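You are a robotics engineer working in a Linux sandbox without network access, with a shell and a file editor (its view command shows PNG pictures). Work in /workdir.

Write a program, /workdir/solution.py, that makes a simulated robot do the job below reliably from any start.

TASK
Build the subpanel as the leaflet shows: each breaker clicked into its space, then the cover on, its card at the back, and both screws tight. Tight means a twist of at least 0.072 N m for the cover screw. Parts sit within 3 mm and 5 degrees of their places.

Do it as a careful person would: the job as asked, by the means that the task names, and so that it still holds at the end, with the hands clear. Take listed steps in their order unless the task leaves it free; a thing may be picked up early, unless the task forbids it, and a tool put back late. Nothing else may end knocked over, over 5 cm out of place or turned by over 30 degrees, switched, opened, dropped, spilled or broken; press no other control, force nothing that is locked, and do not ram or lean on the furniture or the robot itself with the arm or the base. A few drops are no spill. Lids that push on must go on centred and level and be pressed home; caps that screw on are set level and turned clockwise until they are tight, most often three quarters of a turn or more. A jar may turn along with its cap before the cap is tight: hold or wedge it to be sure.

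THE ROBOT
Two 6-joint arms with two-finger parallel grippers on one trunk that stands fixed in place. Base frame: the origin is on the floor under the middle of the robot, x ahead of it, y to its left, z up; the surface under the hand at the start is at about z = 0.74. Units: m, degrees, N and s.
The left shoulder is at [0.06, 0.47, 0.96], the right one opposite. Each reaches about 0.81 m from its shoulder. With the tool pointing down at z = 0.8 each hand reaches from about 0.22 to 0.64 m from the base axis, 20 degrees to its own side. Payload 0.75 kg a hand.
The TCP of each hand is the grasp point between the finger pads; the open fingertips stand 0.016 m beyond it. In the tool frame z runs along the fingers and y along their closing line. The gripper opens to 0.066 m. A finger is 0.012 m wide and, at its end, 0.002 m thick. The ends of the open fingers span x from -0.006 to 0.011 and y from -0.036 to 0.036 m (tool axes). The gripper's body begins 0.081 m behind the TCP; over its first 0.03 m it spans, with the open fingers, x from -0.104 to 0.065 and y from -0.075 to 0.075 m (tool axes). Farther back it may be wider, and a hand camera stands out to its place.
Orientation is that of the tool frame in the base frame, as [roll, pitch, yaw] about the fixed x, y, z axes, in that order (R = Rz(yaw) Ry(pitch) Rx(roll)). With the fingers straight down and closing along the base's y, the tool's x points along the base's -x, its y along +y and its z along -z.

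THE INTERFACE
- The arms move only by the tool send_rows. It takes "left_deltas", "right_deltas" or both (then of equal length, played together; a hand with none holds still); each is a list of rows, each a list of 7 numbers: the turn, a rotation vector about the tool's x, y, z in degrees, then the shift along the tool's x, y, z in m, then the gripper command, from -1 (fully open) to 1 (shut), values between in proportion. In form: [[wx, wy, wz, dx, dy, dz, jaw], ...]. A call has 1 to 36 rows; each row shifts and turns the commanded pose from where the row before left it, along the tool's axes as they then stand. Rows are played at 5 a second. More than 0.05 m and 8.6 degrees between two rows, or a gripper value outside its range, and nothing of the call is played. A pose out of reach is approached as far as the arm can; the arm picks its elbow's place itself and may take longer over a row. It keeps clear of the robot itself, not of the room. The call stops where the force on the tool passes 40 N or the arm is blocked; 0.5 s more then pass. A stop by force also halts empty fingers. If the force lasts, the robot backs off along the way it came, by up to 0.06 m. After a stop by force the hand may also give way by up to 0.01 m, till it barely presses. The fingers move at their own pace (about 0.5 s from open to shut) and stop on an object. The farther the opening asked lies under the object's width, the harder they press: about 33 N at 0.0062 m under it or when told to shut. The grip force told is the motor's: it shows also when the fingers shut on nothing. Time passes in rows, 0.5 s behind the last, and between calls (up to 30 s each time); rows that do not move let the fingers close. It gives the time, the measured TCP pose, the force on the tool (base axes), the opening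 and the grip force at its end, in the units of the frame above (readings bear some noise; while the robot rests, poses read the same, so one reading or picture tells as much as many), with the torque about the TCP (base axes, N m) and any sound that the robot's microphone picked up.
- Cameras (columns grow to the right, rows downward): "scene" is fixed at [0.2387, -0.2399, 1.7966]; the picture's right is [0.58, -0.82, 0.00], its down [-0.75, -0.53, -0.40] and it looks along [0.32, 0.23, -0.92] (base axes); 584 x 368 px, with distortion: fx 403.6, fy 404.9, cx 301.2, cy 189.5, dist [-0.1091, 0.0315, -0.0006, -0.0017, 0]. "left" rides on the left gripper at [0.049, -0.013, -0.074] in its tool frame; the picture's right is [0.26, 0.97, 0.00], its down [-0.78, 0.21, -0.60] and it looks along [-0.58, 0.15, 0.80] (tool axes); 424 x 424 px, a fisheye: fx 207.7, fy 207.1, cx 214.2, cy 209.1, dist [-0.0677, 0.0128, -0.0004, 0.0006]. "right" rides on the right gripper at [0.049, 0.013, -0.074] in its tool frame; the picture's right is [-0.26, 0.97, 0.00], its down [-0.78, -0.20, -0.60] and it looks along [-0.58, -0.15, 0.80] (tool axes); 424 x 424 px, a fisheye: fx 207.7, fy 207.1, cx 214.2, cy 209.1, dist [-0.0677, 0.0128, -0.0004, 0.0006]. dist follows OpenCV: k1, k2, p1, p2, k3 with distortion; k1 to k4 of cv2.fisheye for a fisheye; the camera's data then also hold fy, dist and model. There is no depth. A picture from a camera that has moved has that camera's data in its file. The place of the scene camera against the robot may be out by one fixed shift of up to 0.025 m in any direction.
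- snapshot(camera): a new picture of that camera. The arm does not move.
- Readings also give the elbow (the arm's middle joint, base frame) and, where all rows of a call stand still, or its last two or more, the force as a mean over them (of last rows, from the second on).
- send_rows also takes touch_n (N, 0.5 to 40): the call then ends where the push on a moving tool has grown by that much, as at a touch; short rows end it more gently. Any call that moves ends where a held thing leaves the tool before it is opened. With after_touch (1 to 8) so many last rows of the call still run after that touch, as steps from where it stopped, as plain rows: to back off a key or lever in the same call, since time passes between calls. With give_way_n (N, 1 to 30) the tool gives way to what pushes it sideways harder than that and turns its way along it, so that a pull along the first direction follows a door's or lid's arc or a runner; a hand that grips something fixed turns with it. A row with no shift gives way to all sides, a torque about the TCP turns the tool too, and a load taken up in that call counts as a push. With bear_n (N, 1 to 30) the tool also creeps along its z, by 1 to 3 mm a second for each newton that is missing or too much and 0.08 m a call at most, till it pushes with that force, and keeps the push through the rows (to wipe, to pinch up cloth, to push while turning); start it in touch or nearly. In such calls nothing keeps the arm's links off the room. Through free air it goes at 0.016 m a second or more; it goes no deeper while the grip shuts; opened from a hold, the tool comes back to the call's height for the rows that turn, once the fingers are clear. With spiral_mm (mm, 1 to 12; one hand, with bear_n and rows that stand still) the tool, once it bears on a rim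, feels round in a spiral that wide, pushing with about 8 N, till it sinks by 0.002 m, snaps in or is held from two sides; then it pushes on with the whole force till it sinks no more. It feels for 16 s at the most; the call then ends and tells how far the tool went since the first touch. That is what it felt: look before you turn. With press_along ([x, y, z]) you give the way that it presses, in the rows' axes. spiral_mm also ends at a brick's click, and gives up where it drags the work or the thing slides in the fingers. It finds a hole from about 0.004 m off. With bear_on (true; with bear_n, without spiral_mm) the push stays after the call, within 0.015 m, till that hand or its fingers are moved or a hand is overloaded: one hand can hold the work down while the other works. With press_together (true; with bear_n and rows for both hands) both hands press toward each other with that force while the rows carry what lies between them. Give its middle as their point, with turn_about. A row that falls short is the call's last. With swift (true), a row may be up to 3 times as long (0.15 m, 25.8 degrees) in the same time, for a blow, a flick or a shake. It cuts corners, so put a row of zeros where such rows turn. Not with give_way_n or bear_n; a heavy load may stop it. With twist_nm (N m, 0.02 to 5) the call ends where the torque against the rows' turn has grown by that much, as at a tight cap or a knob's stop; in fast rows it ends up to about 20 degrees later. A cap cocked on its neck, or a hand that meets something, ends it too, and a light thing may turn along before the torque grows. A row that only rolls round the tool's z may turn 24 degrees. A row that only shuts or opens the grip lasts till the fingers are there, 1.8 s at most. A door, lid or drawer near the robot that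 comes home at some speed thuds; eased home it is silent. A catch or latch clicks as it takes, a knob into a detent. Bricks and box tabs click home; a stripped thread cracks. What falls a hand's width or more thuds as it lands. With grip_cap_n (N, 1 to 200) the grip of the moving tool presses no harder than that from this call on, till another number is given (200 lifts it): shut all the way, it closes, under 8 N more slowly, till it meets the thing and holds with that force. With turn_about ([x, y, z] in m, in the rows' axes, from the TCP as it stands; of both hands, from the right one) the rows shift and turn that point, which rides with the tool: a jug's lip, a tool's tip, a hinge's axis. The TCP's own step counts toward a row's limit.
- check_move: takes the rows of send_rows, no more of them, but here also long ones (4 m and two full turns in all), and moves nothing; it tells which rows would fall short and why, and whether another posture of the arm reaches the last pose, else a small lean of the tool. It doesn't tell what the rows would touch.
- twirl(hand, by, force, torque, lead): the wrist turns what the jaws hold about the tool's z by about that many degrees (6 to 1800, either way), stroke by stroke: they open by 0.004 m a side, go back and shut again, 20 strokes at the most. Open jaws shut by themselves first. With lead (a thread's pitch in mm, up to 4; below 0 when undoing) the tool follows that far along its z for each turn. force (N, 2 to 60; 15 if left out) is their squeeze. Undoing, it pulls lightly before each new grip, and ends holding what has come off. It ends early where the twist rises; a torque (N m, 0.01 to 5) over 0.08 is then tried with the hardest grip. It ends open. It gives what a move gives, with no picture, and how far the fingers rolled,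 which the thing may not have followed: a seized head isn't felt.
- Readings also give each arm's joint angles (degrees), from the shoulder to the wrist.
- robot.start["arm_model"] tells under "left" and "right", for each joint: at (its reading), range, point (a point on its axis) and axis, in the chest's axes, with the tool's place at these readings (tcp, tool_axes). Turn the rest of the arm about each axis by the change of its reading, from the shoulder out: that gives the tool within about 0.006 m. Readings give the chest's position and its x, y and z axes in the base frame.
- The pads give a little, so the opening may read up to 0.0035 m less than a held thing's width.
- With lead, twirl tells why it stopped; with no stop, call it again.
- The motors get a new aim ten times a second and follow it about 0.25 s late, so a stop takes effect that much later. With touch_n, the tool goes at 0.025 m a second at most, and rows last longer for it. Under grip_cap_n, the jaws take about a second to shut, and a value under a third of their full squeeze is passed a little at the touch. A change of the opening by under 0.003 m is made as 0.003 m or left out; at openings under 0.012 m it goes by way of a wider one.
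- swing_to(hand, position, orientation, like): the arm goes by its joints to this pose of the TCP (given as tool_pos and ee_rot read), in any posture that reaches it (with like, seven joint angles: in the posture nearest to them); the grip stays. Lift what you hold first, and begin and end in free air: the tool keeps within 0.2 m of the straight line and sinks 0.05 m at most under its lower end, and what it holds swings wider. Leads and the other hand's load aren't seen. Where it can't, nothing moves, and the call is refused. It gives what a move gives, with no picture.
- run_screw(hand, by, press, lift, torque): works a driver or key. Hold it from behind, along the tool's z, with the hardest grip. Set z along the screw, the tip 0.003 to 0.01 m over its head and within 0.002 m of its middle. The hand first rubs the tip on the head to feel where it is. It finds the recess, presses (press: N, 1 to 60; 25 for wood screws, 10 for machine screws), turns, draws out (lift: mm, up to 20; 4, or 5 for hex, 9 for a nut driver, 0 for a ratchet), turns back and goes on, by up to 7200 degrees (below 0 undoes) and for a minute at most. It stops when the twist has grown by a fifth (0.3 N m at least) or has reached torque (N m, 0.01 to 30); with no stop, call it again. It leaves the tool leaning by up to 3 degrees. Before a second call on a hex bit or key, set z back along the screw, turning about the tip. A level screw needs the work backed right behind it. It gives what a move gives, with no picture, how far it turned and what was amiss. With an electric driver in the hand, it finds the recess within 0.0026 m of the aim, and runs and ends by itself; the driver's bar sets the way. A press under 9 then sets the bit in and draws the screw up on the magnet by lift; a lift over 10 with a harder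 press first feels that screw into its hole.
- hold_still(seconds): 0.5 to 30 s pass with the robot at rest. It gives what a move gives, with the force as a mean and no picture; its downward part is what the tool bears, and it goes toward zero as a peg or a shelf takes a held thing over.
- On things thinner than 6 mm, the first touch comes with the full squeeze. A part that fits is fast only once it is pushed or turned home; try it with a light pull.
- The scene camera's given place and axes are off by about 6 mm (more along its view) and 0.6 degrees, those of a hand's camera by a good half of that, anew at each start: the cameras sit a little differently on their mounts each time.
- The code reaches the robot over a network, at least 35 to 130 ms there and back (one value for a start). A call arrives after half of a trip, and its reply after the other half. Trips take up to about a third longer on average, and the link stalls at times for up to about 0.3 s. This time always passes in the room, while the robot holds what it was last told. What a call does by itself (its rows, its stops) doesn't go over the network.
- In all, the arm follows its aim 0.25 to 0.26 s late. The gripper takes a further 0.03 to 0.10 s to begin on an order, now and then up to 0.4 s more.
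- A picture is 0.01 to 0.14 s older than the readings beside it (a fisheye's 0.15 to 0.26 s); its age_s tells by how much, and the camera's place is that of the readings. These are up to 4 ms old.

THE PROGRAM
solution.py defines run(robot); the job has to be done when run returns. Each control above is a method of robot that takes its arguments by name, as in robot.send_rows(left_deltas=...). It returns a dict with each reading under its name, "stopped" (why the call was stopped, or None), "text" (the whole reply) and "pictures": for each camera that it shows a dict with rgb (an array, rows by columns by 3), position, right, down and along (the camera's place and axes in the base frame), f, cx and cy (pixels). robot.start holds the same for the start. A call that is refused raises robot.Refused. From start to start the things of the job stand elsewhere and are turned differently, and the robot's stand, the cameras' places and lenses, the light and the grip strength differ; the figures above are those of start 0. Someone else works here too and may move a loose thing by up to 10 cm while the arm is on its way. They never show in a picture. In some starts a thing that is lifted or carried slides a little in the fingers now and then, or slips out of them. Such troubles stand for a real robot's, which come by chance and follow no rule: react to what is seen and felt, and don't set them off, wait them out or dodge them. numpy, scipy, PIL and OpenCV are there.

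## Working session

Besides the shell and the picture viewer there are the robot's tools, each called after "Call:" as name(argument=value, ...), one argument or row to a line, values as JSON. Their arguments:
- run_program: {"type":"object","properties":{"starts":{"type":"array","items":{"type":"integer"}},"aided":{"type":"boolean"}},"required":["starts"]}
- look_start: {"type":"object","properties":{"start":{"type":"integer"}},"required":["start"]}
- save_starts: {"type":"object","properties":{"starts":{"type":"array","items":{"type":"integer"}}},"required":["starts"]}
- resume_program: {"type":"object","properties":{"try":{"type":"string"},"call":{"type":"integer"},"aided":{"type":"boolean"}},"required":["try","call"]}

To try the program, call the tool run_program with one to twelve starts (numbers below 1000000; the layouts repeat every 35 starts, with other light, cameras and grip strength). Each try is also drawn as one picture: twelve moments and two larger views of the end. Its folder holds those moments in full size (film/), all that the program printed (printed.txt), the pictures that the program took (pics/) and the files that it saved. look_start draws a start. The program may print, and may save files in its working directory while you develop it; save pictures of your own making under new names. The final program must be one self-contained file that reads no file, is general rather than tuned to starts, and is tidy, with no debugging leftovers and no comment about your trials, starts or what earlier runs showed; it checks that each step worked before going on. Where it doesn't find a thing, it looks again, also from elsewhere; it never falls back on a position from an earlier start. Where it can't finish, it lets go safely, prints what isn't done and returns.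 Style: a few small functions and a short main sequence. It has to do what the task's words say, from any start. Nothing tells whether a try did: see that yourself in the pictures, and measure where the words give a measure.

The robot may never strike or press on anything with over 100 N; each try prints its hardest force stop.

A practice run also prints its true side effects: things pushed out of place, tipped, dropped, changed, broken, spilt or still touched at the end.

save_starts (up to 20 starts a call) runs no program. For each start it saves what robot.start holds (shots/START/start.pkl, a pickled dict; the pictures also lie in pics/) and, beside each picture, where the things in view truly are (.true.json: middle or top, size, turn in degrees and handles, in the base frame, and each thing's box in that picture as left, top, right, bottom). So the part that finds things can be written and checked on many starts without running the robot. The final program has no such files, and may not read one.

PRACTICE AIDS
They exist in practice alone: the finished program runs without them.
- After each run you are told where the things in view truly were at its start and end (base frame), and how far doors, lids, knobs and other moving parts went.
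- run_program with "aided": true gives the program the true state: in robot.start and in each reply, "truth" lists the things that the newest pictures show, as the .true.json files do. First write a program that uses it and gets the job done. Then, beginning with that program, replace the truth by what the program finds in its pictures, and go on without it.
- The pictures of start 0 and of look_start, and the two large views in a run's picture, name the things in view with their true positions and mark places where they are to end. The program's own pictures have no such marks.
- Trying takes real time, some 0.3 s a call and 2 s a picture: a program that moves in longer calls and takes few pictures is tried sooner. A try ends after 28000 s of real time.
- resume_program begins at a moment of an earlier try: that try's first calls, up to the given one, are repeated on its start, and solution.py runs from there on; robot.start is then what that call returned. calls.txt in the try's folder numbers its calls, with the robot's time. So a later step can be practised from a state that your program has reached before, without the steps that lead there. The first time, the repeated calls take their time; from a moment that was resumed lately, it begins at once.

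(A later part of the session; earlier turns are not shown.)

```bash
cd /workdir; cat src/g_plan.py src/h_act.py
```

```text
# ---------------------------------------------------------------- grips, places and ways

LIMITS = np.array([[-120, -80, 12, -135, 12, -168], [120, 68, 160, 135, 122, 168]])
REACH = 0.596
CLEAR_HEIGHT = BENCH + 0.12
TIP = shift(0.003, 0, 0.0165)
TAB = np.array([-49.6, 0, 14.5])
HEAD = 0.0202 * Z
SPOTS = grid(0.26, 0.62, -0.58, 0.49, 0.02).reshape(-1, 3)

Grip = collections.namedtuple("Grip", "frame width opening")


def pinches(tip, toward, closing, width, spare):
    """The two grips, in a thing's frame (mm), whose fingers point one way and close along another."""
    R = np.array([np.cross(closing, toward), closing, toward]).T
    return [Grip(frame(R @ rot(Z, flip), np.divide(tip, 1000)) @ inv(TIP), width / 1000, min(OPEN, (width + spare) / 1000))
            for flip in (0, 180)]


def leaning(tip, closing, tilts, width, spare, onward=0.0):
    """Grips from above that lean about their closing line; the fingers' lowest corner is level with `tip`."""
    grips = []
    for tilt in [s * tilt for tilt in tilts for s in ((1, -1) if tilt else (1,))]:
        toward = rot(closing, tilt) @ -Z
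        grips += pinches(tip + onward * toward * [1, 1, 0] + 6 * norm(toward[:2]) * Z, toward, closing, width, spare)
    return grips


def nose_grips(breaker, tilts):
    """Grips on the ends of a breaker's nose that keep the fingers off its shoulders."""
    half = 1000 * breaker.solid.half[1]
    depth = min(20, half + 5)
    return [grip for tilt in tilts for grip in leaning(
        (60.3 + depth * max(0, np.tan(np.radians(tilt - 70)))) * Z, X, [tilt], 43, 15, depth - half)]


def end_grips(breaker):
    """Grips across a lying breaker's foot and shoulder."""
    side, half = np.sign(breaker.pose[2, 1]), 1000 * breaker.solid.half[1]
    return [grip for tilt in (30, 20, 45, 55) for end in (1, -1) for grip in pinches(
        (end * (24.5 + 6 * np.cos(np.radians(tilt))), side * (half - 17), 29.3),
        rot(Z, -end * side * tilt) @ (-side * Y), Z, 58.5, 8)]


@functools.lru_cache(None)
def tight_grips(solid):
    """Shallow grips from all sides on the driver's handle or on a breaker's nose, ends and sides."""
    if solid is DRIVER:
        return [grip for z, width in ((60, 32), (40, 30), (82, 32), (10, 25)) for roll in (0, 20, -20, 35, -35)
                for tilt in (0, 25, -25) for toward in [rot(Z, roll) @ rot(Y, tilt) @ -X]
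                for grip in pinches(z * Z + 4 * toward, toward, rot(Z, roll) @ Y, width, 10)]
    half, breaker = 1000 * solid.half[1], Thing("breaker", solid, np.eye(4))
    spots = ([(X, 43, (0, y, z)) for y in (6 - half, 0, half - 6) for z in (64, 68)]
             + [(Z, 58.5, (x, y, 29.3)) for x in (-33, -29, 29, 33) for y in (6 - half, 0, half - 6)]
             + [(Y, 2 * half, (x, 0, z)) for x in (-28, 0, 28) for z in (8, 30, 50, 64) if z < 58 or x == 0])
    grips = [grip for closing, width, spot in spots for angle in range(0, 360, 15)
             for toward in [rot(closing, angle) @ np.roll(closing, 1)] for grip in pinches(spot + 4 * toward, toward, closing, width, 11)]
    return sorted((grip for grip in grips if hand_at(grip.frame, grip.width + 0.003).room([breaker]) > 0),
                  key=lambda grip: norm(grip.frame[:3, 3] - solid.middle))


def grips_for(thing):
    """The ways to hold a thing, the best first."""
    if thing.name == "driver":
        return [grip for roll in (0, 20, -20) for tilt in (0, 20, -20, 40, -40) for toward in [rot(Z, roll) @ rot(Y, tilt) @ -X]
                for grip in pinches(60 * Z + (6 - abs(roll) / 10) * toward, toward, rot(Z, roll) @ Y, 32, 13)]
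    if thing.name == "cover":
        return (leaning(TAB, X, (25, 10, 40, 55), 10.6, 20) + leaning(TAB, Y, (25, 10, 40, 55), 42, 18))
    if thing.name == "screw" and upright(thing):
        return [grip for yaw in range(0, 360, 20) for grip in screw_grips(43, yaw)]
    if thing.name == "screw":
        tilts = (90, 70, 110) if on_cover(thing) else (43, 65, 90, 112, 120, 125, 130, 135, 33, 38)
        return [grip._replace(frame=shift(*HEAD) @ frame(rot(thing.pose[2, :3], skew)) @ shift(*-HEAD) @ grip.frame)
                for skew in (0, 12, -12, 25, -25, 45, -45, 65, -65) for tilt in tilts for grip in screw_grips(tilt)] + end_to_end(thing)
    sides = [grip for x in (0, 22, -22) for tilt in range(-135, 136, 15) for toward in [rot(Y, tilt) @ -Z]
             for grip in pinches((x, 0, 38) + 5 * toward, toward, Y, 2000 * thing.solid.half[1], 16)]
    standing, lying = nose_grips(thing, (0, 20, 35, 50)) + sides, nose_grips(thing, (55, 65, 75, 90)) + end_grips(thing)
    return [grip for grip in (lying + standing if abs(thing.pose[2, 1]) > 0.7 else standing + lying)
            if grip.frame[:3, 2] @ thing.pose[2, :3] < -0.45]


def screw_grips(tilt, yaw=0):
    """Grips on a screw's head with the fingers' corners; at tilt 0 they would point along the screw."""
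    toward, closing = rot(Z, yaw) @ rot(Y, -tilt) @ -Z, rot(Z, yaw) @ Y
    return pinches(1000 * HEAD + 3.2 * toward + 3.2 * np.sign(90 - tilt) * np.cross(closing, toward), toward, closing, 7.9, 14)


def end_to_end(screw):
    """Grips on both ends of a lying screw, for one that lies along something."""
    down = -screw.pose[2, :3]
    closing = unit(Z - down[2] * down)
    return [grip for aside in (0, 3, -3, 5, -5) for tilt in (0, 20, -20) for grip in pinches(
        11 * Z + (2.7 - abs(tilt) / 10) * down + aside * np.cross(closing, down), rot(closing, tilt) @ down, closing, 22, 10)]


def reaches(arm, M, spare=0):
    """Whether the arm reaches a tool frame with so many mm and degrees to spare."""
    if not 0.25 < stretch(arm.hand, M) < REACH - spare / 1000 or M[0, 3] - WRIST * M[0, 2] < 0.14:
        return False
    q = arm.joints_for(M)
    return (q > LIMITS[0] + spare).all() and (q < LIMITS[1] - spare).all()


def backed(M, distance):
    return M @ shift(0, 0, -distance)


def raised(hand, M, height):
    """A tool frame lifted, and drawn toward the shoulder if the arm is too short for that."""
    wrist = M[:3, 3] - WRIST * M[:3, 2] + height * Z - SHOULDER[hand]
    pull = min(0, np.sqrt(REACH ** 2 - wrist[2] ** 2) / norm(wrist[:2]) - 1)
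    return shift(*(pull * wrist[:2]), height) @ M


def can_grip(arm, thing, grip, others, margin=0.003):
    """Whether the open hand reaches this grip and has room on its way to it."""
    M = thing.pose @ grip.frame
    if not (reaches(arm, M) and reaches(arm, backed(M, 0.035), -3)) or hand_at(M, grip.opening).lowest < BENCH - 0.001:
        return False
    if any(norm(gap(M, F) * POSE_WEIGHT) < 10 for F in arm.blocked):
        return False
    M = lifted(M, 0.004 * (thing.name == "screw"))
    ways = [M, backed(M, 0.035), raised(arm.hand, M, 0.04), raised(arm.hand, backed(M, 0.035), 0.04)]
    return all(hand_at(F, grip.opening).room(others, margin) >= margin for F in ways)


def overhead(arm, M, load, things):
    """A tool frame moved up, and back from the leaflet, till the hand and its load clear everything."""
    for _ in range(20):
        parts = [hand_at(M, OPEN)] + [thing.at(M @ inv(grip.frame)) for thing, grip in load]
        short = CLEAR_HEIGHT - min(part.lowest for part in parts)
        near = [thing.name for thing in things if short < 0.001 and thing.room(parts, 0.02) < 0.02]
        if short < 0.001 and not near:
            break
        inward = 0.015 * unit((SHOULDER[arm.hand] - M[:3, 3]) * [1, 1, 0])
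        M = shift(*inward) @ M if "leaflet" in near else raised(arm.hand, M, max(short, 0.01 * bool(near)))
    return M


def route(arm, M, load, things):
    """Joint angles from where the arm is, up, across and down to a tool frame."""
    def joints(F):
        return np.clip(arm.joints_for(F), LIMITS[0] - 3, LIMITS[1] + 3)
    A, B = overhead(arm, arm.tool, load, things), overhead(arm, M, load, things)
    count = int(abs((joints(B) - joints(A)) / [5, 5, 5, 7, 7, 8]).max()) + 2
    across = [overhead(arm, forward(arm.hand, q + arm.error[:6]), load, things)
              for q in np.linspace(joints(A), joints(B), count)[1:]]
    return [joints(F) for F in between(arm.tool, A, 0.02) + across + between(B, M, 0.015)]


def vantages(arm, point, distance, things):
    """Tool frames clear of everything from which the hand's camera sees a point well, the best first."""
    for farther, lean, slant, roll in itertools.product((0, 0.03, 0.06, 0.1), (5, 20, 35, 50), (0, -20, 20), (0, -70, 70, -140, 140)):
        M = pointing(arm.hand, point, lean, slant, roll)
        camera = M @ arm.mount
        sight_line = unit(camera[:3, 2] - 0.5 * camera[:3, 1])
        M[:3, 3] += point - (distance + farther) * sight_line - camera[:3, 3]
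        hand = hand_at(M, OPEN)
        if reaches(arm, M, 3) and hand.lowest > BENCH + 0.02 and hand.room(things) > 0.015:
            yield M


def free_spots(others, home):
    """Spots on the bench, the roomy ones near `home` first."""
    room = np.min([other.solid.distance(apply(inv(other.pose), SPOTS + 0.005 * Z)) for other in others], axis=0)
    order = np.argsort(0.2 * norm(SPOTS[:, :2] - home, axis=1) - np.minimum(room, 0.08))
    return SPOTS[order][room[order] > 0.03]


def strain(arm, M):
    """How far the arm is from an easy posture, and its camera from looking down."""
    return abs(arm.joints_for(M)[3:] - [0, 65, 0]) @ [1, 0.7, 0.15] + 40 * (M @ arm.mount)[2, 2]


def find_place(arm, thing, grip, up, others, spots, good, keep_out):
    """A place on the bench where this arm can set the thing down, and that `good` accepts."""
    turned = [resting(thing, np.zeros(3), yaw, up) for yaw in range(0, 360, 15)]
    tools = np.array([option.pose @ grip.frame for option in turned])
    if hand_at(tools[0], grip.opening).lowest < BENCH - 0.001:
        return None
    wrists = tools[:, :3, 3] - WRIST * tools[:, :3, 2] - SHOULDER[arm.hand]
    for spot in spots * [1, 1, 0]:
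        places = [turned[k].at(shift(*spot) @ turned[k].pose)
                  for k in np.flatnonzero(norm(wrists + spot, axis=1) < REACH - 0.015)]
        places = [place for place in places if reaches(arm, place.pose @ grip.frame, 12)]
        for place in sorted(places, key=lambda option: strain(arm, option.pose @ grip.frame)):
            if place.room(others + keep_out, 0.02) >= 0.02 and can_grip(arm, place, grip, others, 0.01) and good(place):
                return place
    return None


def in_the_way(things, thing, goal, margin):
    """Those things that the thing would come too close to as it slides to a goal."""
    steps = [thing.at(pose) for pose in between(thing.pose, goal, 0.02, 5)]
    return [other for other in things if other.room(steps) < min(margin, other.room([thing]) - 0.002)]


def zone(things):
    """The convex space that these things take up."""
    corners = np.vstack([apply(thing.pose, thing.solid.corners) for thing in things])
    return Thing("zone", Solid([("zone", 1000 * corners[ConvexHull(corners).vertices])], 12), np.eye(4))


# ---------------------------------------------------------------- looking, taking and putting

# Hand poses about the shoulder: azimuth toward the middle, radius, height, lean, slant and roll.
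SURVEY = ((-8, 0.36, 0.96, -10, 15, 0), (15, 0.32, 0.98, -15, -20, 45), (52, 0.42, 0.97, -10, 0, 85),
          (55, 0.55, 0.93, 15, 20, 115), (36, 0.65, 0.92, 35, 0, 160), (5, 0.65, 0.92, 35, 0, 160),
          (12, 0.50, 0.94, 5, -25, 70), (25, 0.52, 0.92, -5, 0, 0), (52, 0.52, 0.96, -5, -10, -20),
          (35, 0.40, 0.95, 10, 25, -70), (0, 0.50, 0.94, 15, -20, -105), (18, 0.65, 0.92, 35, 0, -160))
TRIES = 8
WEIGHTS = {"cover": 4.8, "green": 2.0, "screw": 0.0}
SEEN_BEFORE = np.array([0.005, 0.005, 0.0005, 0.2, 0.2, 4])
AROUND = ((15, 0), (-15, 0), (0, 15), (0, -15))
ONE_SPACE_OFF = [(0, 25.4 * spaces) for spaces in (-3, -2, -1, 1, 2, 3)]


class Setback(Exception):
    """A step has gone wrong, and the things have to be found again."""


class Workshop:
    """The arms, the things as they were last seen, and the parts that are not yet built in."""

    def __init__(self, robot, kit):
        self.arms = self.right, self.left = Arm(robot, "right"), Arm(robot, "left")
        self.kit = [Thing(name, SOLIDS[name], np.eye(4)) for name in kit]
        self.things, self.stale, self.calibrated, self.middle = [], True, False, None
        self.swings, self.screws = itertools.cycle((0, -12, 8, -5, 4)), {-1: "loose", 1: "loose"}

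    def named(self, *names):
        return [thing for thing in self.things if thing.name in names]

    def one(self, name):
        if not self.named(name):
            raise Setback(f"the {name} is not in sight")
        return self.named(name)[0]

    def others(self, thing):
        return [other for other in self.things if other is not thing]

    def use_up(self, part):
        self.things.remove(part)
        self.kit.remove(next(other for other in self.kit if other.name == part.name))


def travel(shop, arm, M, load=()):
    """Takes a hand over everything to a tool frame, with the other arm out of the way."""
    for other in shop.arms:
        if other is not arm and not other.parked:
            park(shop, other)
    arm.parked, arm.carried = False, load
    if not cross(shop, arm, M):
        raise Setback(f"the {arm.hand} arm was stopped on its way")


def cross(shop, arm, M):
    things = [thing for thing in shop.things if thing not in [held for held, _ in arm.carried]]
    if arm.unsure:
        arm.line(overhead(arm, arm.tool, arm.carried, things))
        arm.sync()
    return arm.follow(route(arm, M, arm.carried, things))


def park(shop, arm):
    arm.parked = True
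    M = pointing(arm.hand, SHOULDER[arm.hand] * [1, 1.1, 0] + [0.26, 0, 1.02])
    cross(shop, arm, overhead(arm, M, arm.carried, []))


def tour(shop, arm, swing):
    """Pictures of this arm's half of the bench, and with each where the camera sits on the hand as read."""
    side, shots = -np.sign(SHOULDER[arm.hand][1]), []
    arm.grip(OPEN)
    for azimuth, radius, height, lean, slant, roll in SURVEY:
        spot = SHOULDER[arm.hand] * [1, 1, 0] + radius * rot(Z, side * (azimuth + swing))[:, 0] + height * Z
        travel(shop, arm, pointing(arm.hand, spot, lean, side * slant, side * roll))
        arm.rest()
        picture = arm.picture()
        shots.append((picture, inv(read_pose(arm.reply, arm.hand)) @ camera_frame(picture)))
    if not shop.calibrated:
        arm.mount = nudged(arm.mount, np.mean([gap(arm.mount, mount) for _, mount in shots], axis=0))
    return [arm.view(picture) for picture, _ in shots]


def look_round(shop, point, distance, count, apart=18, first=None):
    """Close views of a point from several sides, by the first or else the nearest hand that gets them."""
    views = []
    for arm in sorted(shop.arms, key=lambda arm: (arm is not first, norm(point - SHOULDER[arm.hand]))):
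        for M in itertools.islice(vantages(arm, point, distance, shop.things), 40):
            toward = unit(point - (M @ arm.mount)[:3, 3])
            if len(views) < count and all(toward @ unit(point - view.camera[:3, 3]) < np.cos(np.radians(apart)) for view in views):
                arm.grip(OPEN)
                travel(shop, arm, M)
                views.append(arm.look())
        if len(views) > count / 2:
            break
    return views


def inspect(shop, screw, arm=None, turns=range(0, 360, 10)):
    """Looks closely at what may be a screw; tells whether it is one."""
    views, before = look_round(shop, screw.middle, 0.125, 3, first=arm), screw.pose
    views = [over_steel(view, shop.one("box")) for view in views] if on_cover(screw) else views
    match = fit_screw(screw, views, shop.things, turns) if views else 0
    for view in views:
        note(shop, view, screw, "inspect", match, before)
    return match > 0.35


def hunt(shop, part, spots):
    """Looks closely at some spots for a part that may lie on, in or against other things."""
    known, best = shop.things, (0.25, None)
    for spot in np.multiply(spots, [1, 1, 0]) + BENCH * Z:
        if best[0] < 0.4:
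            shop.things = known + [Thing("unknown", UNKNOWN, shift(*spot))]
            views = look_round(shop, spot + 0.04 * Z, 0.23, 7, 27)
            shop.things = known
            for _ in range(3):
                if views and best[0] < 0.4:
                    best = max(best, search(part, views, known, spot), key=lambda hit: hit[0])
            for view in views:
                note(shop, view, best[1], "hunt", best[0])
    known += filter(None, best[1:])


def hunt_on_cover(shop, side):
    box = shop.one("box")
    views = look_round(shop, (box.pose @ hole(side))[:3, 3], 0.125, 3)
    refine(box, views, shop.things, SEEN_BEFORE)
    match, screw = find_on_cover(views, box, side) if views else (0, None)
    for view in views:
        note(shop, view, screw, "on cover", match)
    if match > 0.45:
        shop.things.insert(0, screw)


def missing(shop, names):
    return [part for number, part in enumerate(shop.kit) if part.name in names
            and len(shop.named(part.name)) <= [other.name for other in shop.kit[:number]].count(part.name)]


def survey(shop):
    """Finds everything on the bench, looking again from elsewhere while a part is missing."""
    views, before = [], shop.things
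    for swing in itertools.islice(shop.swings, 3):
        views += tour(shop, shop.right, swing) + tour(shop, shop.left, swing)
        if not shop.calibrated:
            errors = {arm.hand: arm.error for arm in shop.arms}
            calibrate(views, {arm.hand: arm.mount for arm in shop.arms}, errors)
            shop.right.error, shop.left.error, shop.calibrated = errors["right"], errors["left"], True
        shop.things = find_things(views, shop.kit, before) + [Thing("stand", STAND, np.eye(4))]
        for part in missing(shop, ("cover", "driver", *COLOURS)) if before else ():
            gone = [thing.middle for thing in before if thing.name == part.name and not covered(thing.middle, shop.named(part.name))]
            hunt(shop, part, gone + [shop.one("box").middle])
        if not missing(shop, ("box", "cover", "driver", *COLOURS)):
            break
    shop.middle = shop.one("box").middle[1] if shop.middle is None else shop.middle
    shop.things += find_holder(views, shop.things, (0.4, 0.8, shop.middle - 0.55, shop.middle + 0.55))
    for screw in find_screws(views, shop.things, (0.2, 0.82, shop.middle - 0.6, shop.middle + 0.6))[:6]:
        if missing(shop, ["screw"]) and inspect(shop, screw):
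            shop.things.append(screw)
    for side, state in shop.screws.items():
        if state == "loose" and missing(shop, ["screw"]) and not shop.named("cover"):
            hunt_on_cover(shop, side)
    shop.stale = False
    keep(views, shop)
    log("surveyed", *[(t.name, t.middle.round(3)) for t in shop.things])


def confirm(shop, view, thing, loose=SEEN_BEFORE, guesses=(), about=None):
    """Corrects the pose of a thing that should be in this view; `guesses` are shifts (mm) to try besides."""
    others, best = shop.others(thing), (0.07, None)
    start = levelled(thing.pose, BENCH) if thing.name == "box" else thing.pose
    for number, guess in enumerate([(0, 0), *guesses]):
        option = thing.at(shift(*rot(Z, heading(start[:3, 0])) @ np.r_[guess, 0] / 1000) @ start)
        edges = refine(option, [view], others, loose, about, (16, 6, 3))
        match = (edges > 0.3) * edges * agreement(option, [view], others) / (1.15 if number else 1)
        best = max(best, (match, option.pose), key=lambda hit: hit[0])
    before, thing.pose = thing.pose, thing.pose if best[1] is None else best[1]
    note(shop, view, thing, "confirm", best[0], before)
    if best[1] is None:
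        raise Setback(f"the {thing.name} is not where it was")


def check_hold(arm, thing, grip):
    if abs(arm.opening - grip.width) > min(0.005, grip.width / 4):
        raise Setback(f"the {thing.name} is not in the fingers")


def held_as(shop, arm, view, thing, grip):
    """The grip as the hand's camera shows it."""
    check_hold(arm, thing, grip)
    thing.pose = before = view.tool @ inv(grip.frame)
    if thing.name == "screw":
        return grip
    options = {reach: thing.at(before) for reach in ((6, 3), (12, 5, 3), (24, 8, 3))}
    match, reach = max((refine(option, [view], shop.others(thing), IN_HAND, view.tool @ TIP, reach) - reach[0] / 500, reach)
                       for reach, option in options.items())
    thing.pose = options[reach].pose if match > 0.3 else before
    note(shop, view, thing, "held", match, before)
    return grip._replace(frame=inv(thing.pose) @ view.tool)


def advance(arm, M, step=0.006):
    """Goes straight to a tool frame; if something is in the way it backs off and keeps clear of that frame from then on."""
    start = arm.tool
    if not arm.line(M, step) or arm.settle(M, 3, 3) > 8:
        log("blocked", gap(arm.tool, M) * [1000, 1000, 1000, 1, 1, 1], arm.force)
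        arm.blocked.append(M)
        arm.line(start, free=False)
        raise Setback(f"something is in the {arm.hand} hand's way")


def approach(shop, arm, thing, grip):
    """Brings the open fingers round a thing."""
    arm.grip(grip.opening)
    travel(shop, arm, backed(thing.pose @ grip.frame, 0.035))
    if thing.name != "screw":
        confirm(shop, arm.look(), thing, guesses=ONE_SPACE_OFF if thing.name == "box" else AROUND)
    M = lifted(thing.pose @ grip.frame, 0.002 * (thing.name == "screw"))
    advance(arm, backed(M, 0.025))
    advance(arm, M)
    arm.settle(M, 1.2, 3)


def pinch_screw(shop, arm, screw, grip):
    """Picks up a screw right after a close look, since it hardly shows between the fingers; gives the grip."""
    if not inspect(shop, screw, arm, range(-20, 21, 10)):
        raise Setback("the screw is not where it was")
    approach(shop, arm, screw, grip)
    arm.press([screw.pose @ grip.frame] * 2, -1.5 * Z * (not upright(screw)))
    width = 0.0035 if arm.grip(0) < 0.005 else grip.width
    centring = apply(inv(grip.frame), HEAD)[1] - apply(inv(arm.tool) @ screw.pose, HEAD)[1]
    screw.pose = shift(*centring * arm.tool[:3, 1]) @ screw.pose
    note(shop, arm.look(), screw, "pinched", arm.opening)
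    grip = Grip(inv(screw.pose) @ arm.tool, width, grip.opening)
    arm.line(raised(arm.hand, arm.tool, 0.016), 0.004, free=False)
    return grip


def take(shop, arm, thing, grip):
    """Grips a thing; gives the grip as it came out."""
    if thing.name == "screw":
        grip = pinch_screw(shop, arm, thing, grip)
    else:
        approach(shop, arm, thing, grip)
        arm.grip(0)
    arm.load, arm.holding = WEIGHTS.get(thing.name, 1.0), (thing, grip, thing.at(thing.pose))
    note(shop, None, thing, "taken", arm.opening, arm.tool @ inv(grip.frame))
    check_hold(arm, thing, grip)
    return grip


def let_go(arm, grip):
    arm.load, arm.holding, arm.carried, arm.swivelled = 0.0, None, (), False
    arm.grip(grip.opening)
    arm.line(backed(arm.tool, 0.035), 0.006, free=False)


def put(shop, arm, thing, grip, place):
    travel(shop, arm, lifted(place.pose @ grip.frame, 0.025), [(thing, grip)])
    grip = held_as(shop, arm, arm.look(), thing, grip)
    M = place.pose @ grip.frame
    advance(arm, lifted(M, 0.005))
    arm.settle(lifted(M, 0.005), 1.5, 2)
    arm.line(lifted(M, -0.0015), 0.002, free=False)
    let_go(arm, grip)
    thing.pose = place.pose
    if thing.name != "screw":
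        confirm(shop, arm.look(), thing)
    elif not inspect(shop, thing):
        raise Setback("the screw has rolled away")


def put_back(shop, arm, thing, grip, place):
    """Puts a held thing back where it was taken, or on a free spot if that was off the bench."""
    if place.lowest > BENCH + 0.003:
        others = shop.others(thing)
        place = find_place(arm, place, grip, None, others, free_spots(others, (0.45, -0.4)), lambda place: True, []) or place
    (lay_down if arm.swivelled else put)(shop, arm, thing, grip, place)


def set_down(shop):
    """Empties both hands."""
    for arm in shop.arms:
        arm.parked = False
    for arm in shop.arms:
        if arm.holding and arm.opening > 0.003:
            with contextlib.suppress(Setback):
                put_back(shop, arm, *arm.holding)
        if arm.holding:
            thing, grip, _ = arm.holding
            thing.pose = arm.tool @ inv(grip.frame)
            let_go(arm, grip)


def persist(shop, step, *arguments):
    """Does a step; after a setback it empties the hands, looks round and tries again. Tells whether it got done."""
    for _ in range(TRIES):
        try:
            if shop.stale:
                survey(shop)
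                pick_up_strays(shop)
            step(shop, *arguments)
            return True
        except Setback as setback:
            log("SETBACK", setback)
            set_down(shop)
            shop.stale = True
    return False
```

```bash
cd /workdir; cat src/i_arrange.py src/j_breakers.py src/k_cover.py
```

```text
# ---------------------------------------------------------------- arranging the bench

STATION = shift(0.32, -0.085, BENCH)
LOOSE = COLOURS + ("driver", "screw")
PINCHED = np.array([0.003, 0.003, 0.0005, 0.2, 0.2, 8])
TOP_GRIP = leaning(60.3 * Z, X, [0], 43, 15)[1]


def nearest_first(shop, thing):
    return sorted(shop.arms, key=lambda arm: norm(thing.middle - SHOULDER[arm.hand]))


def move(shop, thing, ups, good, keep_out=(), home=None):
    """Sets a thing down at a place that `good` accepts, if a hand can; tells whether it did."""
    others, grips = shop.others(thing), grips_for(thing)
    for arm in shop.arms if thing.name in ("driver", "screw") else nearest_first(shop, thing):
        spots = free_spots(others + list(keep_out), thing.middle[:2] if home is None else home[arm.hand])
        spots = spots[abs(spots[:, 1] - shop.middle) < 0.56]
        spots = spots[norm((spots - SHOULDER["right"])[:, :2], axis=1) < {ready: 0.58, passed_over: 0.69}.get(good, 2)]
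        for pair in zip(grips[::2], grips[1::2]):
            for grip in sorted(pair, key=lambda grip: strain(arm, thing.pose @ grip.frame)):
                for up in ups if can_grip(arm, thing, grip, others) else ():
                    place = find_place(arm, thing, grip, up, others, spots,
                                       lambda place: good(shop, place, others, 0.01), list(keep_out))
                    if place:
                        put(shop, arm, thing, take(shop, arm, thing, grip), place)
                        return True
    return False


def drag(shop, arm, thing, grip, goal):
    """Slides a thing over the bench by a grip, in short stretches with a look after each."""
    approach(shop, arm, thing, grip)
    lead = np.zeros(3)
    for _ in range(8 if abs(arm.grip(0) - grip.width) < min(0.005, 0.7 * grip.width) else 0):
        away = gap(thing.pose, goal) * [1, 1, 0, 0, 0, 1]
        if norm(away[:2]) < 0.01 and abs(away[5]) < 12:
            break
        M = nudged(thing.pose, away / max(1, norm(away[:2]) / 0.09, abs(away[5]) / 30)) @ grip.frame
        held = inv(arm.tool) @ thing.pose
        arm.line(shift(*lead) @ M, 0.012, free=False)
        lead = np.clip((lead + M[:3, 3] - arm.tool[:3, 3]) * [0.7, 0.7, 0], -0.02, 0.02)
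        log("drag lead", lead, arm.force)
        thing.pose = levelled(arm.tool @ held, BENCH)
        confirm(shop, arm.look(), thing, PINCHED, about=shift(*arm.tool[:3, 3]))
    arm.press([arm.tool], np.zeros(3))
    let_go(arm, grip)
    confirm(shop, arm.look(), thing)


def freeing_ways(shop, thing):
    """Shifts for a thing that has no grip: first those that give it some, then those toward a shoulder."""
    others, rated = shop.others(thing), []
    for length, angle in itertools.product((0.05, 0.09), range(0, 360, 15)):
        way = shift(*length * rot(Z, angle)[:, 0])
        there = thing.at(way @ thing.pose)
        if (there.middle[0] > 0.24 and abs(there.middle[1] - shop.middle) < 0.6
                and (astray(thing) or not in_the_way(others, thing, there.pose, 0.005))):
            grips = sum(can_grip(arm, there, grip, others, 0.01) for arm in shop.arms for grip in grips_for(there)[:36])
            rated.append((min(norm(there.middle - at) for at in SHOULDER.values()) - 0.03 * min(grips, 8), way))
    return [way for _, way in sorted(rated, key=lambda option: option[0])]


def shove(shop, thing):
    """Slides a thing with the fingertips pressed on top of it; tells whether there was a way."""
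    others, tips = shop.others(thing), [thing.middle]
    if thing.name == "cover":
        tips = apply(thing.pose, np.array([(x, y, 0) for x in (-0.05, 0.05) for y in (-0.075, 0.075)]))
    tips = [tip + (0.1 - thing.solid.cast(apply(inv(thing.pose), tip + 0.1 * Z), -thing.pose[2:3, :3])[0]) * Z for tip in tips]
    for way, arm, tip, (roll, slant, lean) in itertools.product(
            freeing_ways(shop, thing), shop.arms, tips, itertools.product((0, 90, -90), (0, 25, -25), (20, 35, 42, 50, 54, 62, 70, 5))):
        M = lifted(pointing(arm.hand, tip, lean, slant, roll) @ inv(TIP), 0.006 * np.sin(np.radians(lean)))
        if all(reaches(arm, F, 3) and hand_at(F, 0).lowest > BENCH + 0.001 and hand_at(F, 0).room(others) > 0.003
               for F in [M] + between(M, way @ M, 0.03)) and hand_at(lifted(M, 0.006), 0).room([thing]) > 0:
            arm.grip(0)
            travel(shop, arm, lifted(M, 0.025))
            advance(arm, lifted(M, 0.01))
            if arm.line(M, 0.004, free=False):
                arm.press([M] * 3 + between(M, way @ M, 0.006), -(3.5 + 1.6 * WEIGHTS.get(thing.name, 1.0)) * Z)
            log("shoved", thing.name, way[:2, 3], gap(way @ M, arm.tool) * [1000, 1000, 1000, 1, 1, 1], arm.force)
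            arm.line(raised(arm.hand, arm.tool, 0.03), free=False)
            survey(shop)
            return True
    return False


def ready(shop, breaker, others, margin=0.003):
    """Whether a breaker stands where the right hand can take it from above."""
    return (upright(breaker) and reaches(shop.right, breaker.pose @ TOP_GRIP.frame, 1000 * margin)
            and can_grip(shop.right, breaker, TOP_GRIP, others, margin))


def passed_over(shop, breaker, others, margin=0.003):
    """Whether a breaker stands where the right hand can take it by leaning."""
    return upright(breaker) and any(
        reaches(shop.right, breaker.pose @ grip.frame, 1000 * margin) and can_grip(shop.right, breaker, grip, others, margin)
        for grip in nose_grips(breaker, [35]))


def handy(shop, thing, others, margin=0.003):
    """Whether a thing lies so that it is easily taken again."""
    arm = nearest_first(shop, thing)[0]
    grips = nose_grips(thing, [35 if upright(thing) else 55]) if thing.name in COLOURS else grips_for(thing)[:2]
    return any(reaches(arm, thing.pose @ grip.frame, 20) and can_grip(arm, thing, grip, others, margin) for grip in grips)


def put_aside(shop, thing, keep_out):
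    if thing.name == "driver":
        return any(move(shop, thing, [X], good, keep_out, {"left": (0.1, 0.6), "right": (0.15, -0.7)})
                   for good in (driver_grip, handy))
    if thing.name == "screw":
        return move(shop, thing, [None], handy, keep_out, {"left": (0.45, 0), "right": (0.42, -0.5)})
    return move(shop, thing, [Z], ready, keep_out) or move(shop, thing, UPS[thing.name], handy, keep_out)


def make_room(shop, thing, keep_out=()):
    """Takes the nearest neighbour that can be moved away from a thing."""
    around = zone([thing.at(shift(x, y, 0) @ thing.pose) for x, y in itertools.product((-0.08, 0.08), repeat=2)])
    near = [other for other in shop.named(*LOOSE) if other is not thing and other.room([around]) < 0.01]
    return any(put_aside(shop, other, [around, *keep_out]) for other in sorted(near, key=lambda other: other.room([thing], 0.2)))


def clear_away(shop, keep_out):
    """Moves as many loose things as it can out of some spaces."""
    for _ in range(12):
        blocking = [thing for thing in shop.named(*LOOSE) if thing.room(keep_out) < 0.012]
        if not (any(put_aside(shop, thing, keep_out) for thing in blocking)
                or any(make_room(shop, thing, keep_out) for thing in blocking)):
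            return


def fish_out(shop, thing):
    """Takes a thing out of a tight place with a pinch that may be askew or brush a wall; tells whether it did."""
    others = shop.others(thing)
    spots = free_spots(others, (0.45, -0.35))
    for margin, skew, arm, grip in itertools.product(
            (0.003, 0.001, -0.001, -0.0025, -0.004), (0, 15, -15), shop.arms, tight_grips(thing.solid)):
        askew = grip._replace(frame=grip.frame @ TIP @ frame(rot(X, skew)) @ inv(TIP))
        if askew.frame[:3, 2] @ thing.pose[2, :3] < -0.45 and all(
                can_grip(arm, thing, askew._replace(opening=opening), others, margin) for opening in (grip.opening, grip.width - 0.01)):
            places = (find_place(arm, thing, grip, up, others, spots, lambda place: True, []) for up in UPS[thing.name] + [None])
            for place in filter(None, places):
                take(shop, arm, thing, askew)
                put(shop, arm, thing, grip, place)
                return True
    return False


def pick_up_strays(shop):
    """Sets whatever has fallen onto other things back on the bench."""
    for _ in range(6):
        strays = [thing for thing in shop.named("driver", *COLOURS) if astray(thing)]
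        strays += [screw for screw in shop.named("screw") if on_cover(screw) and not upright(screw)]
        if not strays:
            return
        if not (any(put_aside(shop, thing, []) for thing in strays)
                or any(fish_out(shop, thing) for thing in strays if thing.name != "screw")
                or any(make_room(shop, thing) or shove(shop, thing) for thing in strays)):
            break
    raise Setback("a fallen part cannot be taken")


def stand_ready(shop, colour):
    """A breaker of this colour that stands ready for the right hand."""
    for _ in range(8):
        breakers = sorted(shop.named(colour), key=lambda thing: norm(thing.middle - SHOULDER["right"]))
        lying = [breaker for breaker in breakers if not upright(breaker)]
        for breaker in breakers:
            if ready(shop, breaker, shop.others(breaker)):
                return breaker
        if not (any(move(shop, breaker, [Z], ready) for breaker in breakers)
                or any(move(shop, breaker, [Z], passed_over) for breaker in breakers
                       if not passed_over(shop, breaker, shop.others(breaker)))
                or any(move(shop, breaker, [Z], handy) for breaker in lying)
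                or any(move(shop, breaker, [-Y, Y, Z, X, -X], handy) for breaker in breakers
                       if not handy(shop, breaker, shop.others(breaker)))
                or any(make_room(shop, breaker) for breaker in breakers)
                or any(fish_out(shop, breaker) or shove(shop, breaker) for breaker in breakers)):
            break
    raise Setback(f"no {colour} breaker can be taken")


def station_box(shop):
    """Draws the box by its front wall to where both arms can work on it."""
    for _ in range(4):
        box = shop.one("box")
        away = gap(box.pose, STATION)
        if norm(away[:2]) < 0.015 and abs(away[5]) < 14:
            return
        way = between(box.pose, STATION, 0.012, 1)
        options = [(arm, grip) for grip in leaning((-78.5, 0, 54), X, (25, 35, 45), 2.5, 22) for arm in shop.arms
                   if all(reaches(arm, F @ grip.frame, 4) for F in [box.pose] + way)
                   and reaches(arm, backed(box.pose @ grip.frame, 0.035))]
        if not options:
            break
        arm, grip = min(options, key=lambda option: sum(strain(option[0], F @ option[1].frame) for F in (box.pose, STATION)))
        hands = [hand_at(backed(F @ grip.frame, back), grip.opening) for F in (box.pose, STATION) for back in (0, 0.035)]
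        clear_away(shop, [zone([box] + [box.at(shift(0, y, 0) @ STATION) for y in (-0.03, 0.04)]), zone(hands)])
        if in_the_way(shop.named(*LOOSE), box, STATION, 0):
            break
        drag(shop, arm, box, grip, STATION)
    raise Setback("the box cannot be drawn near")


# ---------------------------------------------------------------- the breakers

ORDER = (("green", 1.5), ("red", 3), ("blue", 4), ("yellow", 5), ("red", 6), ("blue", 7), ("red", 8))
NUDGES = np.array([(0, 0), (0, 0.6), (0, -0.6), (0.8, 0.3), (-0.8, -0.3), (0, 0), (0, 1), (0, -1), (1, -0.5), (-1, 0.5)]) / 1000
SEATED = np.array([0.002, 0.002, 0.002, 2, 2, 2])


def build_in(shop, part, place):
    """Makes a part a piece of the box."""
    box = shop.one("box")
    pieces = [(paint, apply(place, np.divide(corners, 1000)) * 1000) for paint, corners in part.solid.parts]
    box.solid = Solid(box.solid.parts + pieces, 4)
    shop.use_up(part)
    next(other for other in shop.kit if other.name == "box").solid = box.solid


def sight_in(shop, arm, part, grip, guesses=()):
    """Corrects the box's pose and the grip on a part from one picture."""
    view = arm.look()
    grip = held_as(shop, arm, view, part, grip)
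    confirm(shop, view, shop.one("box"), guesses=guesses)
    return grip


def press_home(arm, M):
    """Presses straight down toward a tool frame, harder while nothing gives way; tells whether it clicked."""
    snaps, force = arm.snaps, 0
    while arm.snaps == snaps and force < 38:
        height = arm.tool[2, 3] - M[2, 3]
        pushed = arm.press([lifted(M, max(0, height - 0.002))], -force * Z)
        log(f"press {force}", arm.force, (gap(M, arm.tool) * [1000, 1000, 1000, 1, 1, 1]).round(1))
        if not pushed or force > 11 and height > 0.007 and arm.tool[2, 3] - M[2, 3] > 0.007:
            break
        force = force / 2 if arm.tool[2, 3] - M[2, 3] < height - 0.003 else force + 4
    arm.press([arm.tool], np.zeros(3))
    return arm.snaps > snaps


def click_in(shop, breaker, grip, seat):
    """Lowers the held breaker beside its neighbour and presses it home; tells whether it clicked."""
    arm, box = shop.right, shop.one("box")

    def hover(x, y, height, within):
        M = box.pose @ shift(x, y, height) @ seat @ grip.frame
        done = arm.line(M, 0.006) and (arm.settle(M, within, 4) < 3 or arm.settle(M, within, 4) < 5)
        note(shop, None, breaker, f"down {height}", arm.force, M @ inv(grip.frame), arm.tool @ inv(grip.frame))
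        return done
    grip = sight_in(shop, arm, breaker, grip, guesses=ONE_SPACE_OFF)
    if not (hover(0, -0.004, 0.07, 1.5) and hover(0, -0.001, 0.018, 0.8)):
        return False
    for x, y in NUDGES[:5]:
        grip = sight_in(shop, arm, breaker, grip)
        if not hover(x, y, 0.014, 0.4):
            break
        if press_home(arm, box.pose @ shift(x, y, 0) @ seat @ grip.frame):
            return True
        arm.line(lifted(box.pose @ seat @ grip.frame, 0.018), 0.003, free=False)
    return False


def insert_breaker(shop, colour, space):
    station_box(shop)
    arm, breaker, box = shop.right, stand_ready(shop, colour), shop.one("box")
    seat = shift(0, 0.0254 * (4.5 - space), 0.013)
    take(shop, arm, breaker, TOP_GRIP)
    travel(shop, arm, box.pose @ shift(0, -0.004, 0.09) @ seat @ TOP_GRIP.frame, [(breaker, TOP_GRIP)])
    for _ in range(2):
        if click_in(shop, breaker, TOP_GRIP, seat):
            let_go(arm, TOP_GRIP)
            breaker.pose = box.pose @ seat
            confirm(shop, arm.look(), breaker, SEATED)
            return build_in(shop, breaker, seat)
        arm.line(raised(arm.hand, arm.tool, 0.07), 0.006)
    raise Setback(f"the {colour} breaker does not click in")


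# ---------------------------------------------------------------- the cover

HANGING = np.array([0.005, 0.005, 0.005, 3, 3, 3])
LEVEL = (1000, 1000, 0, 0.8, 0.8, 1.5)
STANDING = np.array([0.005, 0.005, 0.002, 0.5, 0.5, 3])


def light_enough(shop, cover):
    """Whether the cover lies so near the left shoulder that this can lift it."""
    return norm((cover.middle - SHOULDER["left"])[:2]) < 0.54 or cover.middle[2] > BENCH + 0.025


def lid_grip(shop, cover, others, margin=0.003):
    """A grip with which the left hand can both take the cover and set it on the box, or None."""
    arm, seat = shop.left, shop.one("box").pose @ LID
    for grip in leaning(TAB, X, (40, 30), 10.6, 20) if light_enough(shop, cover) else ():
        M = seat @ grip.frame
        if (M[1, 2] < 0 and reaches(arm, M, 5) and reaches(arm, lifted(M, 0.04), 5)
                and reaches(arm, cover.pose @ grip.frame, 1000 * margin) and can_grip(arm, cover, grip, others, margin)):
            return grip
    return None


def slide_cover(shop, cover):
    """Slides the cover by its tab toward the left shoulder; tells whether there was a way."""
    arm, others = shop.left, shop.others(cover)
    for spot, grip in itertools.product(((0.47, 0.28), (0.5, 0.36), (0.45, 0.22), (0.54, 0.3)), grips_for(cover)):
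        goal = resting(cover, np.r_[spot, 0], 0)
        if (can_grip(arm, cover, grip, others) and can_grip(arm, goal, grip, others, 0.01)
                and not in_the_way(others, cover, goal.pose, 0.01)):
            drag(shop, arm, cover, grip, goal.pose)
            return True
    return False


def fetch_cover(shop):
    """Brings the cover to where it can be lifted onto the box; gives it with the grip for that."""
    for _ in range(6):
        cover = shop.one("cover")
        grip = lid_grip(shop, cover, shop.others(cover))
        if grip:
            return cover, grip
        if light_enough(shop, cover):
            moved = move(shop, cover, [Z], lid_grip, home={"left": (0.44, 0.3), "right": (0.5, 0)})
        else:
            moved = slide_cover(shop, cover)
        if not (moved or make_room(shop, cover) or shove(shop, cover)):
            break
    raise Setback("the cover cannot be taken")


def watch_box(shop):
    """Leaves the right hand where its camera sees the box, clear of the cover and the left hand to come."""
    arm, box = shop.right, shop.one("box")
    seat = box.pose @ LID
    coming = [Thing("cover", COVER, lifted(seat, height) @ shift(0, -0.02, 0)) for height in (0, 0.04, 0.08)]
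    M = next((M for M in vantages(arm, apply(seat, (0, -0.06, 0)), 0.21, shop.things + coming)
              if apply(inv(seat), hand_at(M, OPEN).middle)[1] < -0.2), None)
    if M is None:
        raise Setback("the box cannot be watched")
    arm.grip(OPEN)
    travel(shop, arm, M)
    arm.rest()
    arm.parked = True
    confirm(shop, arm.look(), box, STANDING, ONE_SPACE_OFF)


def watched(shop, cover, grip):
    """The grip on the cover as both cameras show it."""
    arm = shop.left
    held_as(shop, arm, arm.look(), cover, grip)
    view, before = shop.right.look(), cover.pose
    match = refine(cover, [view], shop.things + [hand_at(arm.tool, arm.opening)], HANGING, reach=(16, 6, 3))
    note(shop, view, cover, "watched", match, before)
    log("  off", gap(shop.one("box").pose @ LID, cover.pose) * [1000, 1000, 1000, 1, 1, 1])
    if match < 0.3:
        raise Setback("the cover is not seen over the box")
    return grip._replace(frame=inv(cover.pose) @ arm.tool)


def off_seat(shop, cover):
    """How far the cover's worst corner is from its place on the box."""
    return abs(apply(inv(shop.one("box").pose @ LID) @ cover.pose, COVER.corners) - COVER.corners).max()


def lower_cover(shop, cover, grip):
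    """Taps the held cover on the box till it drops over the rim and the breakers; tells whether it did."""
    arm, seat = shop.left, shop.one("box").pose @ LID
    advance(arm, lifted(seat @ watched(shop, cover, grip).frame, 0.032))
    for x, y in np.vstack([NUDGES[:1], NUDGES]):
        point = inv(watched(shop, cover, grip).frame)
        M = arm.above(seat @ shift(x, y, 0.009) @ inv(point), -0.006, point)
        slack = arm.aim(M, (0.026, 0.018, 0.012), point, LEVEL)
        for height in (0.004, 0, -0.004):
            arm.dip(height + gap(arm.tool @ point, M @ point)[2], slack, point)
            log("  tap", height, gap(seat, arm.tool @ point) * [1000, 1000, 1000, 1, 1, 1], arm.force)
            if gap(M @ point, arm.tool @ point)[2] > height + 0.0035:
                break
        watched(shop, cover, grip)
        if off_seat(shop, cover) < 0.0045:
            return True
        arm.dip(0.016, point=point)
    return False


def seated(shop, cover):
    """Whether a close look shows the cover down on the box at all four corners."""
    box = shop.one("box")
    if off_seat(shop, cover) > 0.012:
        return False
    views = look_round(shop, apply(box.pose, (0, 0, 0.07)), 0.2, 3)
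    box.pose = levelled(box.pose, BENCH)
    for thing, loose in ((cover, HANGING), (box, STANDING), (cover, HANGING)):
        match = refine(thing, views, shop.things, loose)
    for view in views:
        note(shop, view, cover, "seated", match, box.pose @ LID)
    return match > 0.3 and off_seat(shop, cover) < 0.003


def put_cover_on(shop):
    for _ in range(4):
        if seated(shop, shop.one("cover")):
            return build_in(shop, shop.one("cover"), LID)
        station_box(shop)
        cover, grip = fetch_cover(shop)
        watch_box(shop)
        take(shop, shop.left, cover, grip)
        travel(shop, shop.left, lifted(shop.one("box").pose @ LID @ grip.frame, 0.055), [(cover, grip)])
        if not lower_cover(shop, cover, grip):
            break
        let_go(shop.left, grip)
    raise Setback("the cover does not go down on the box")
```

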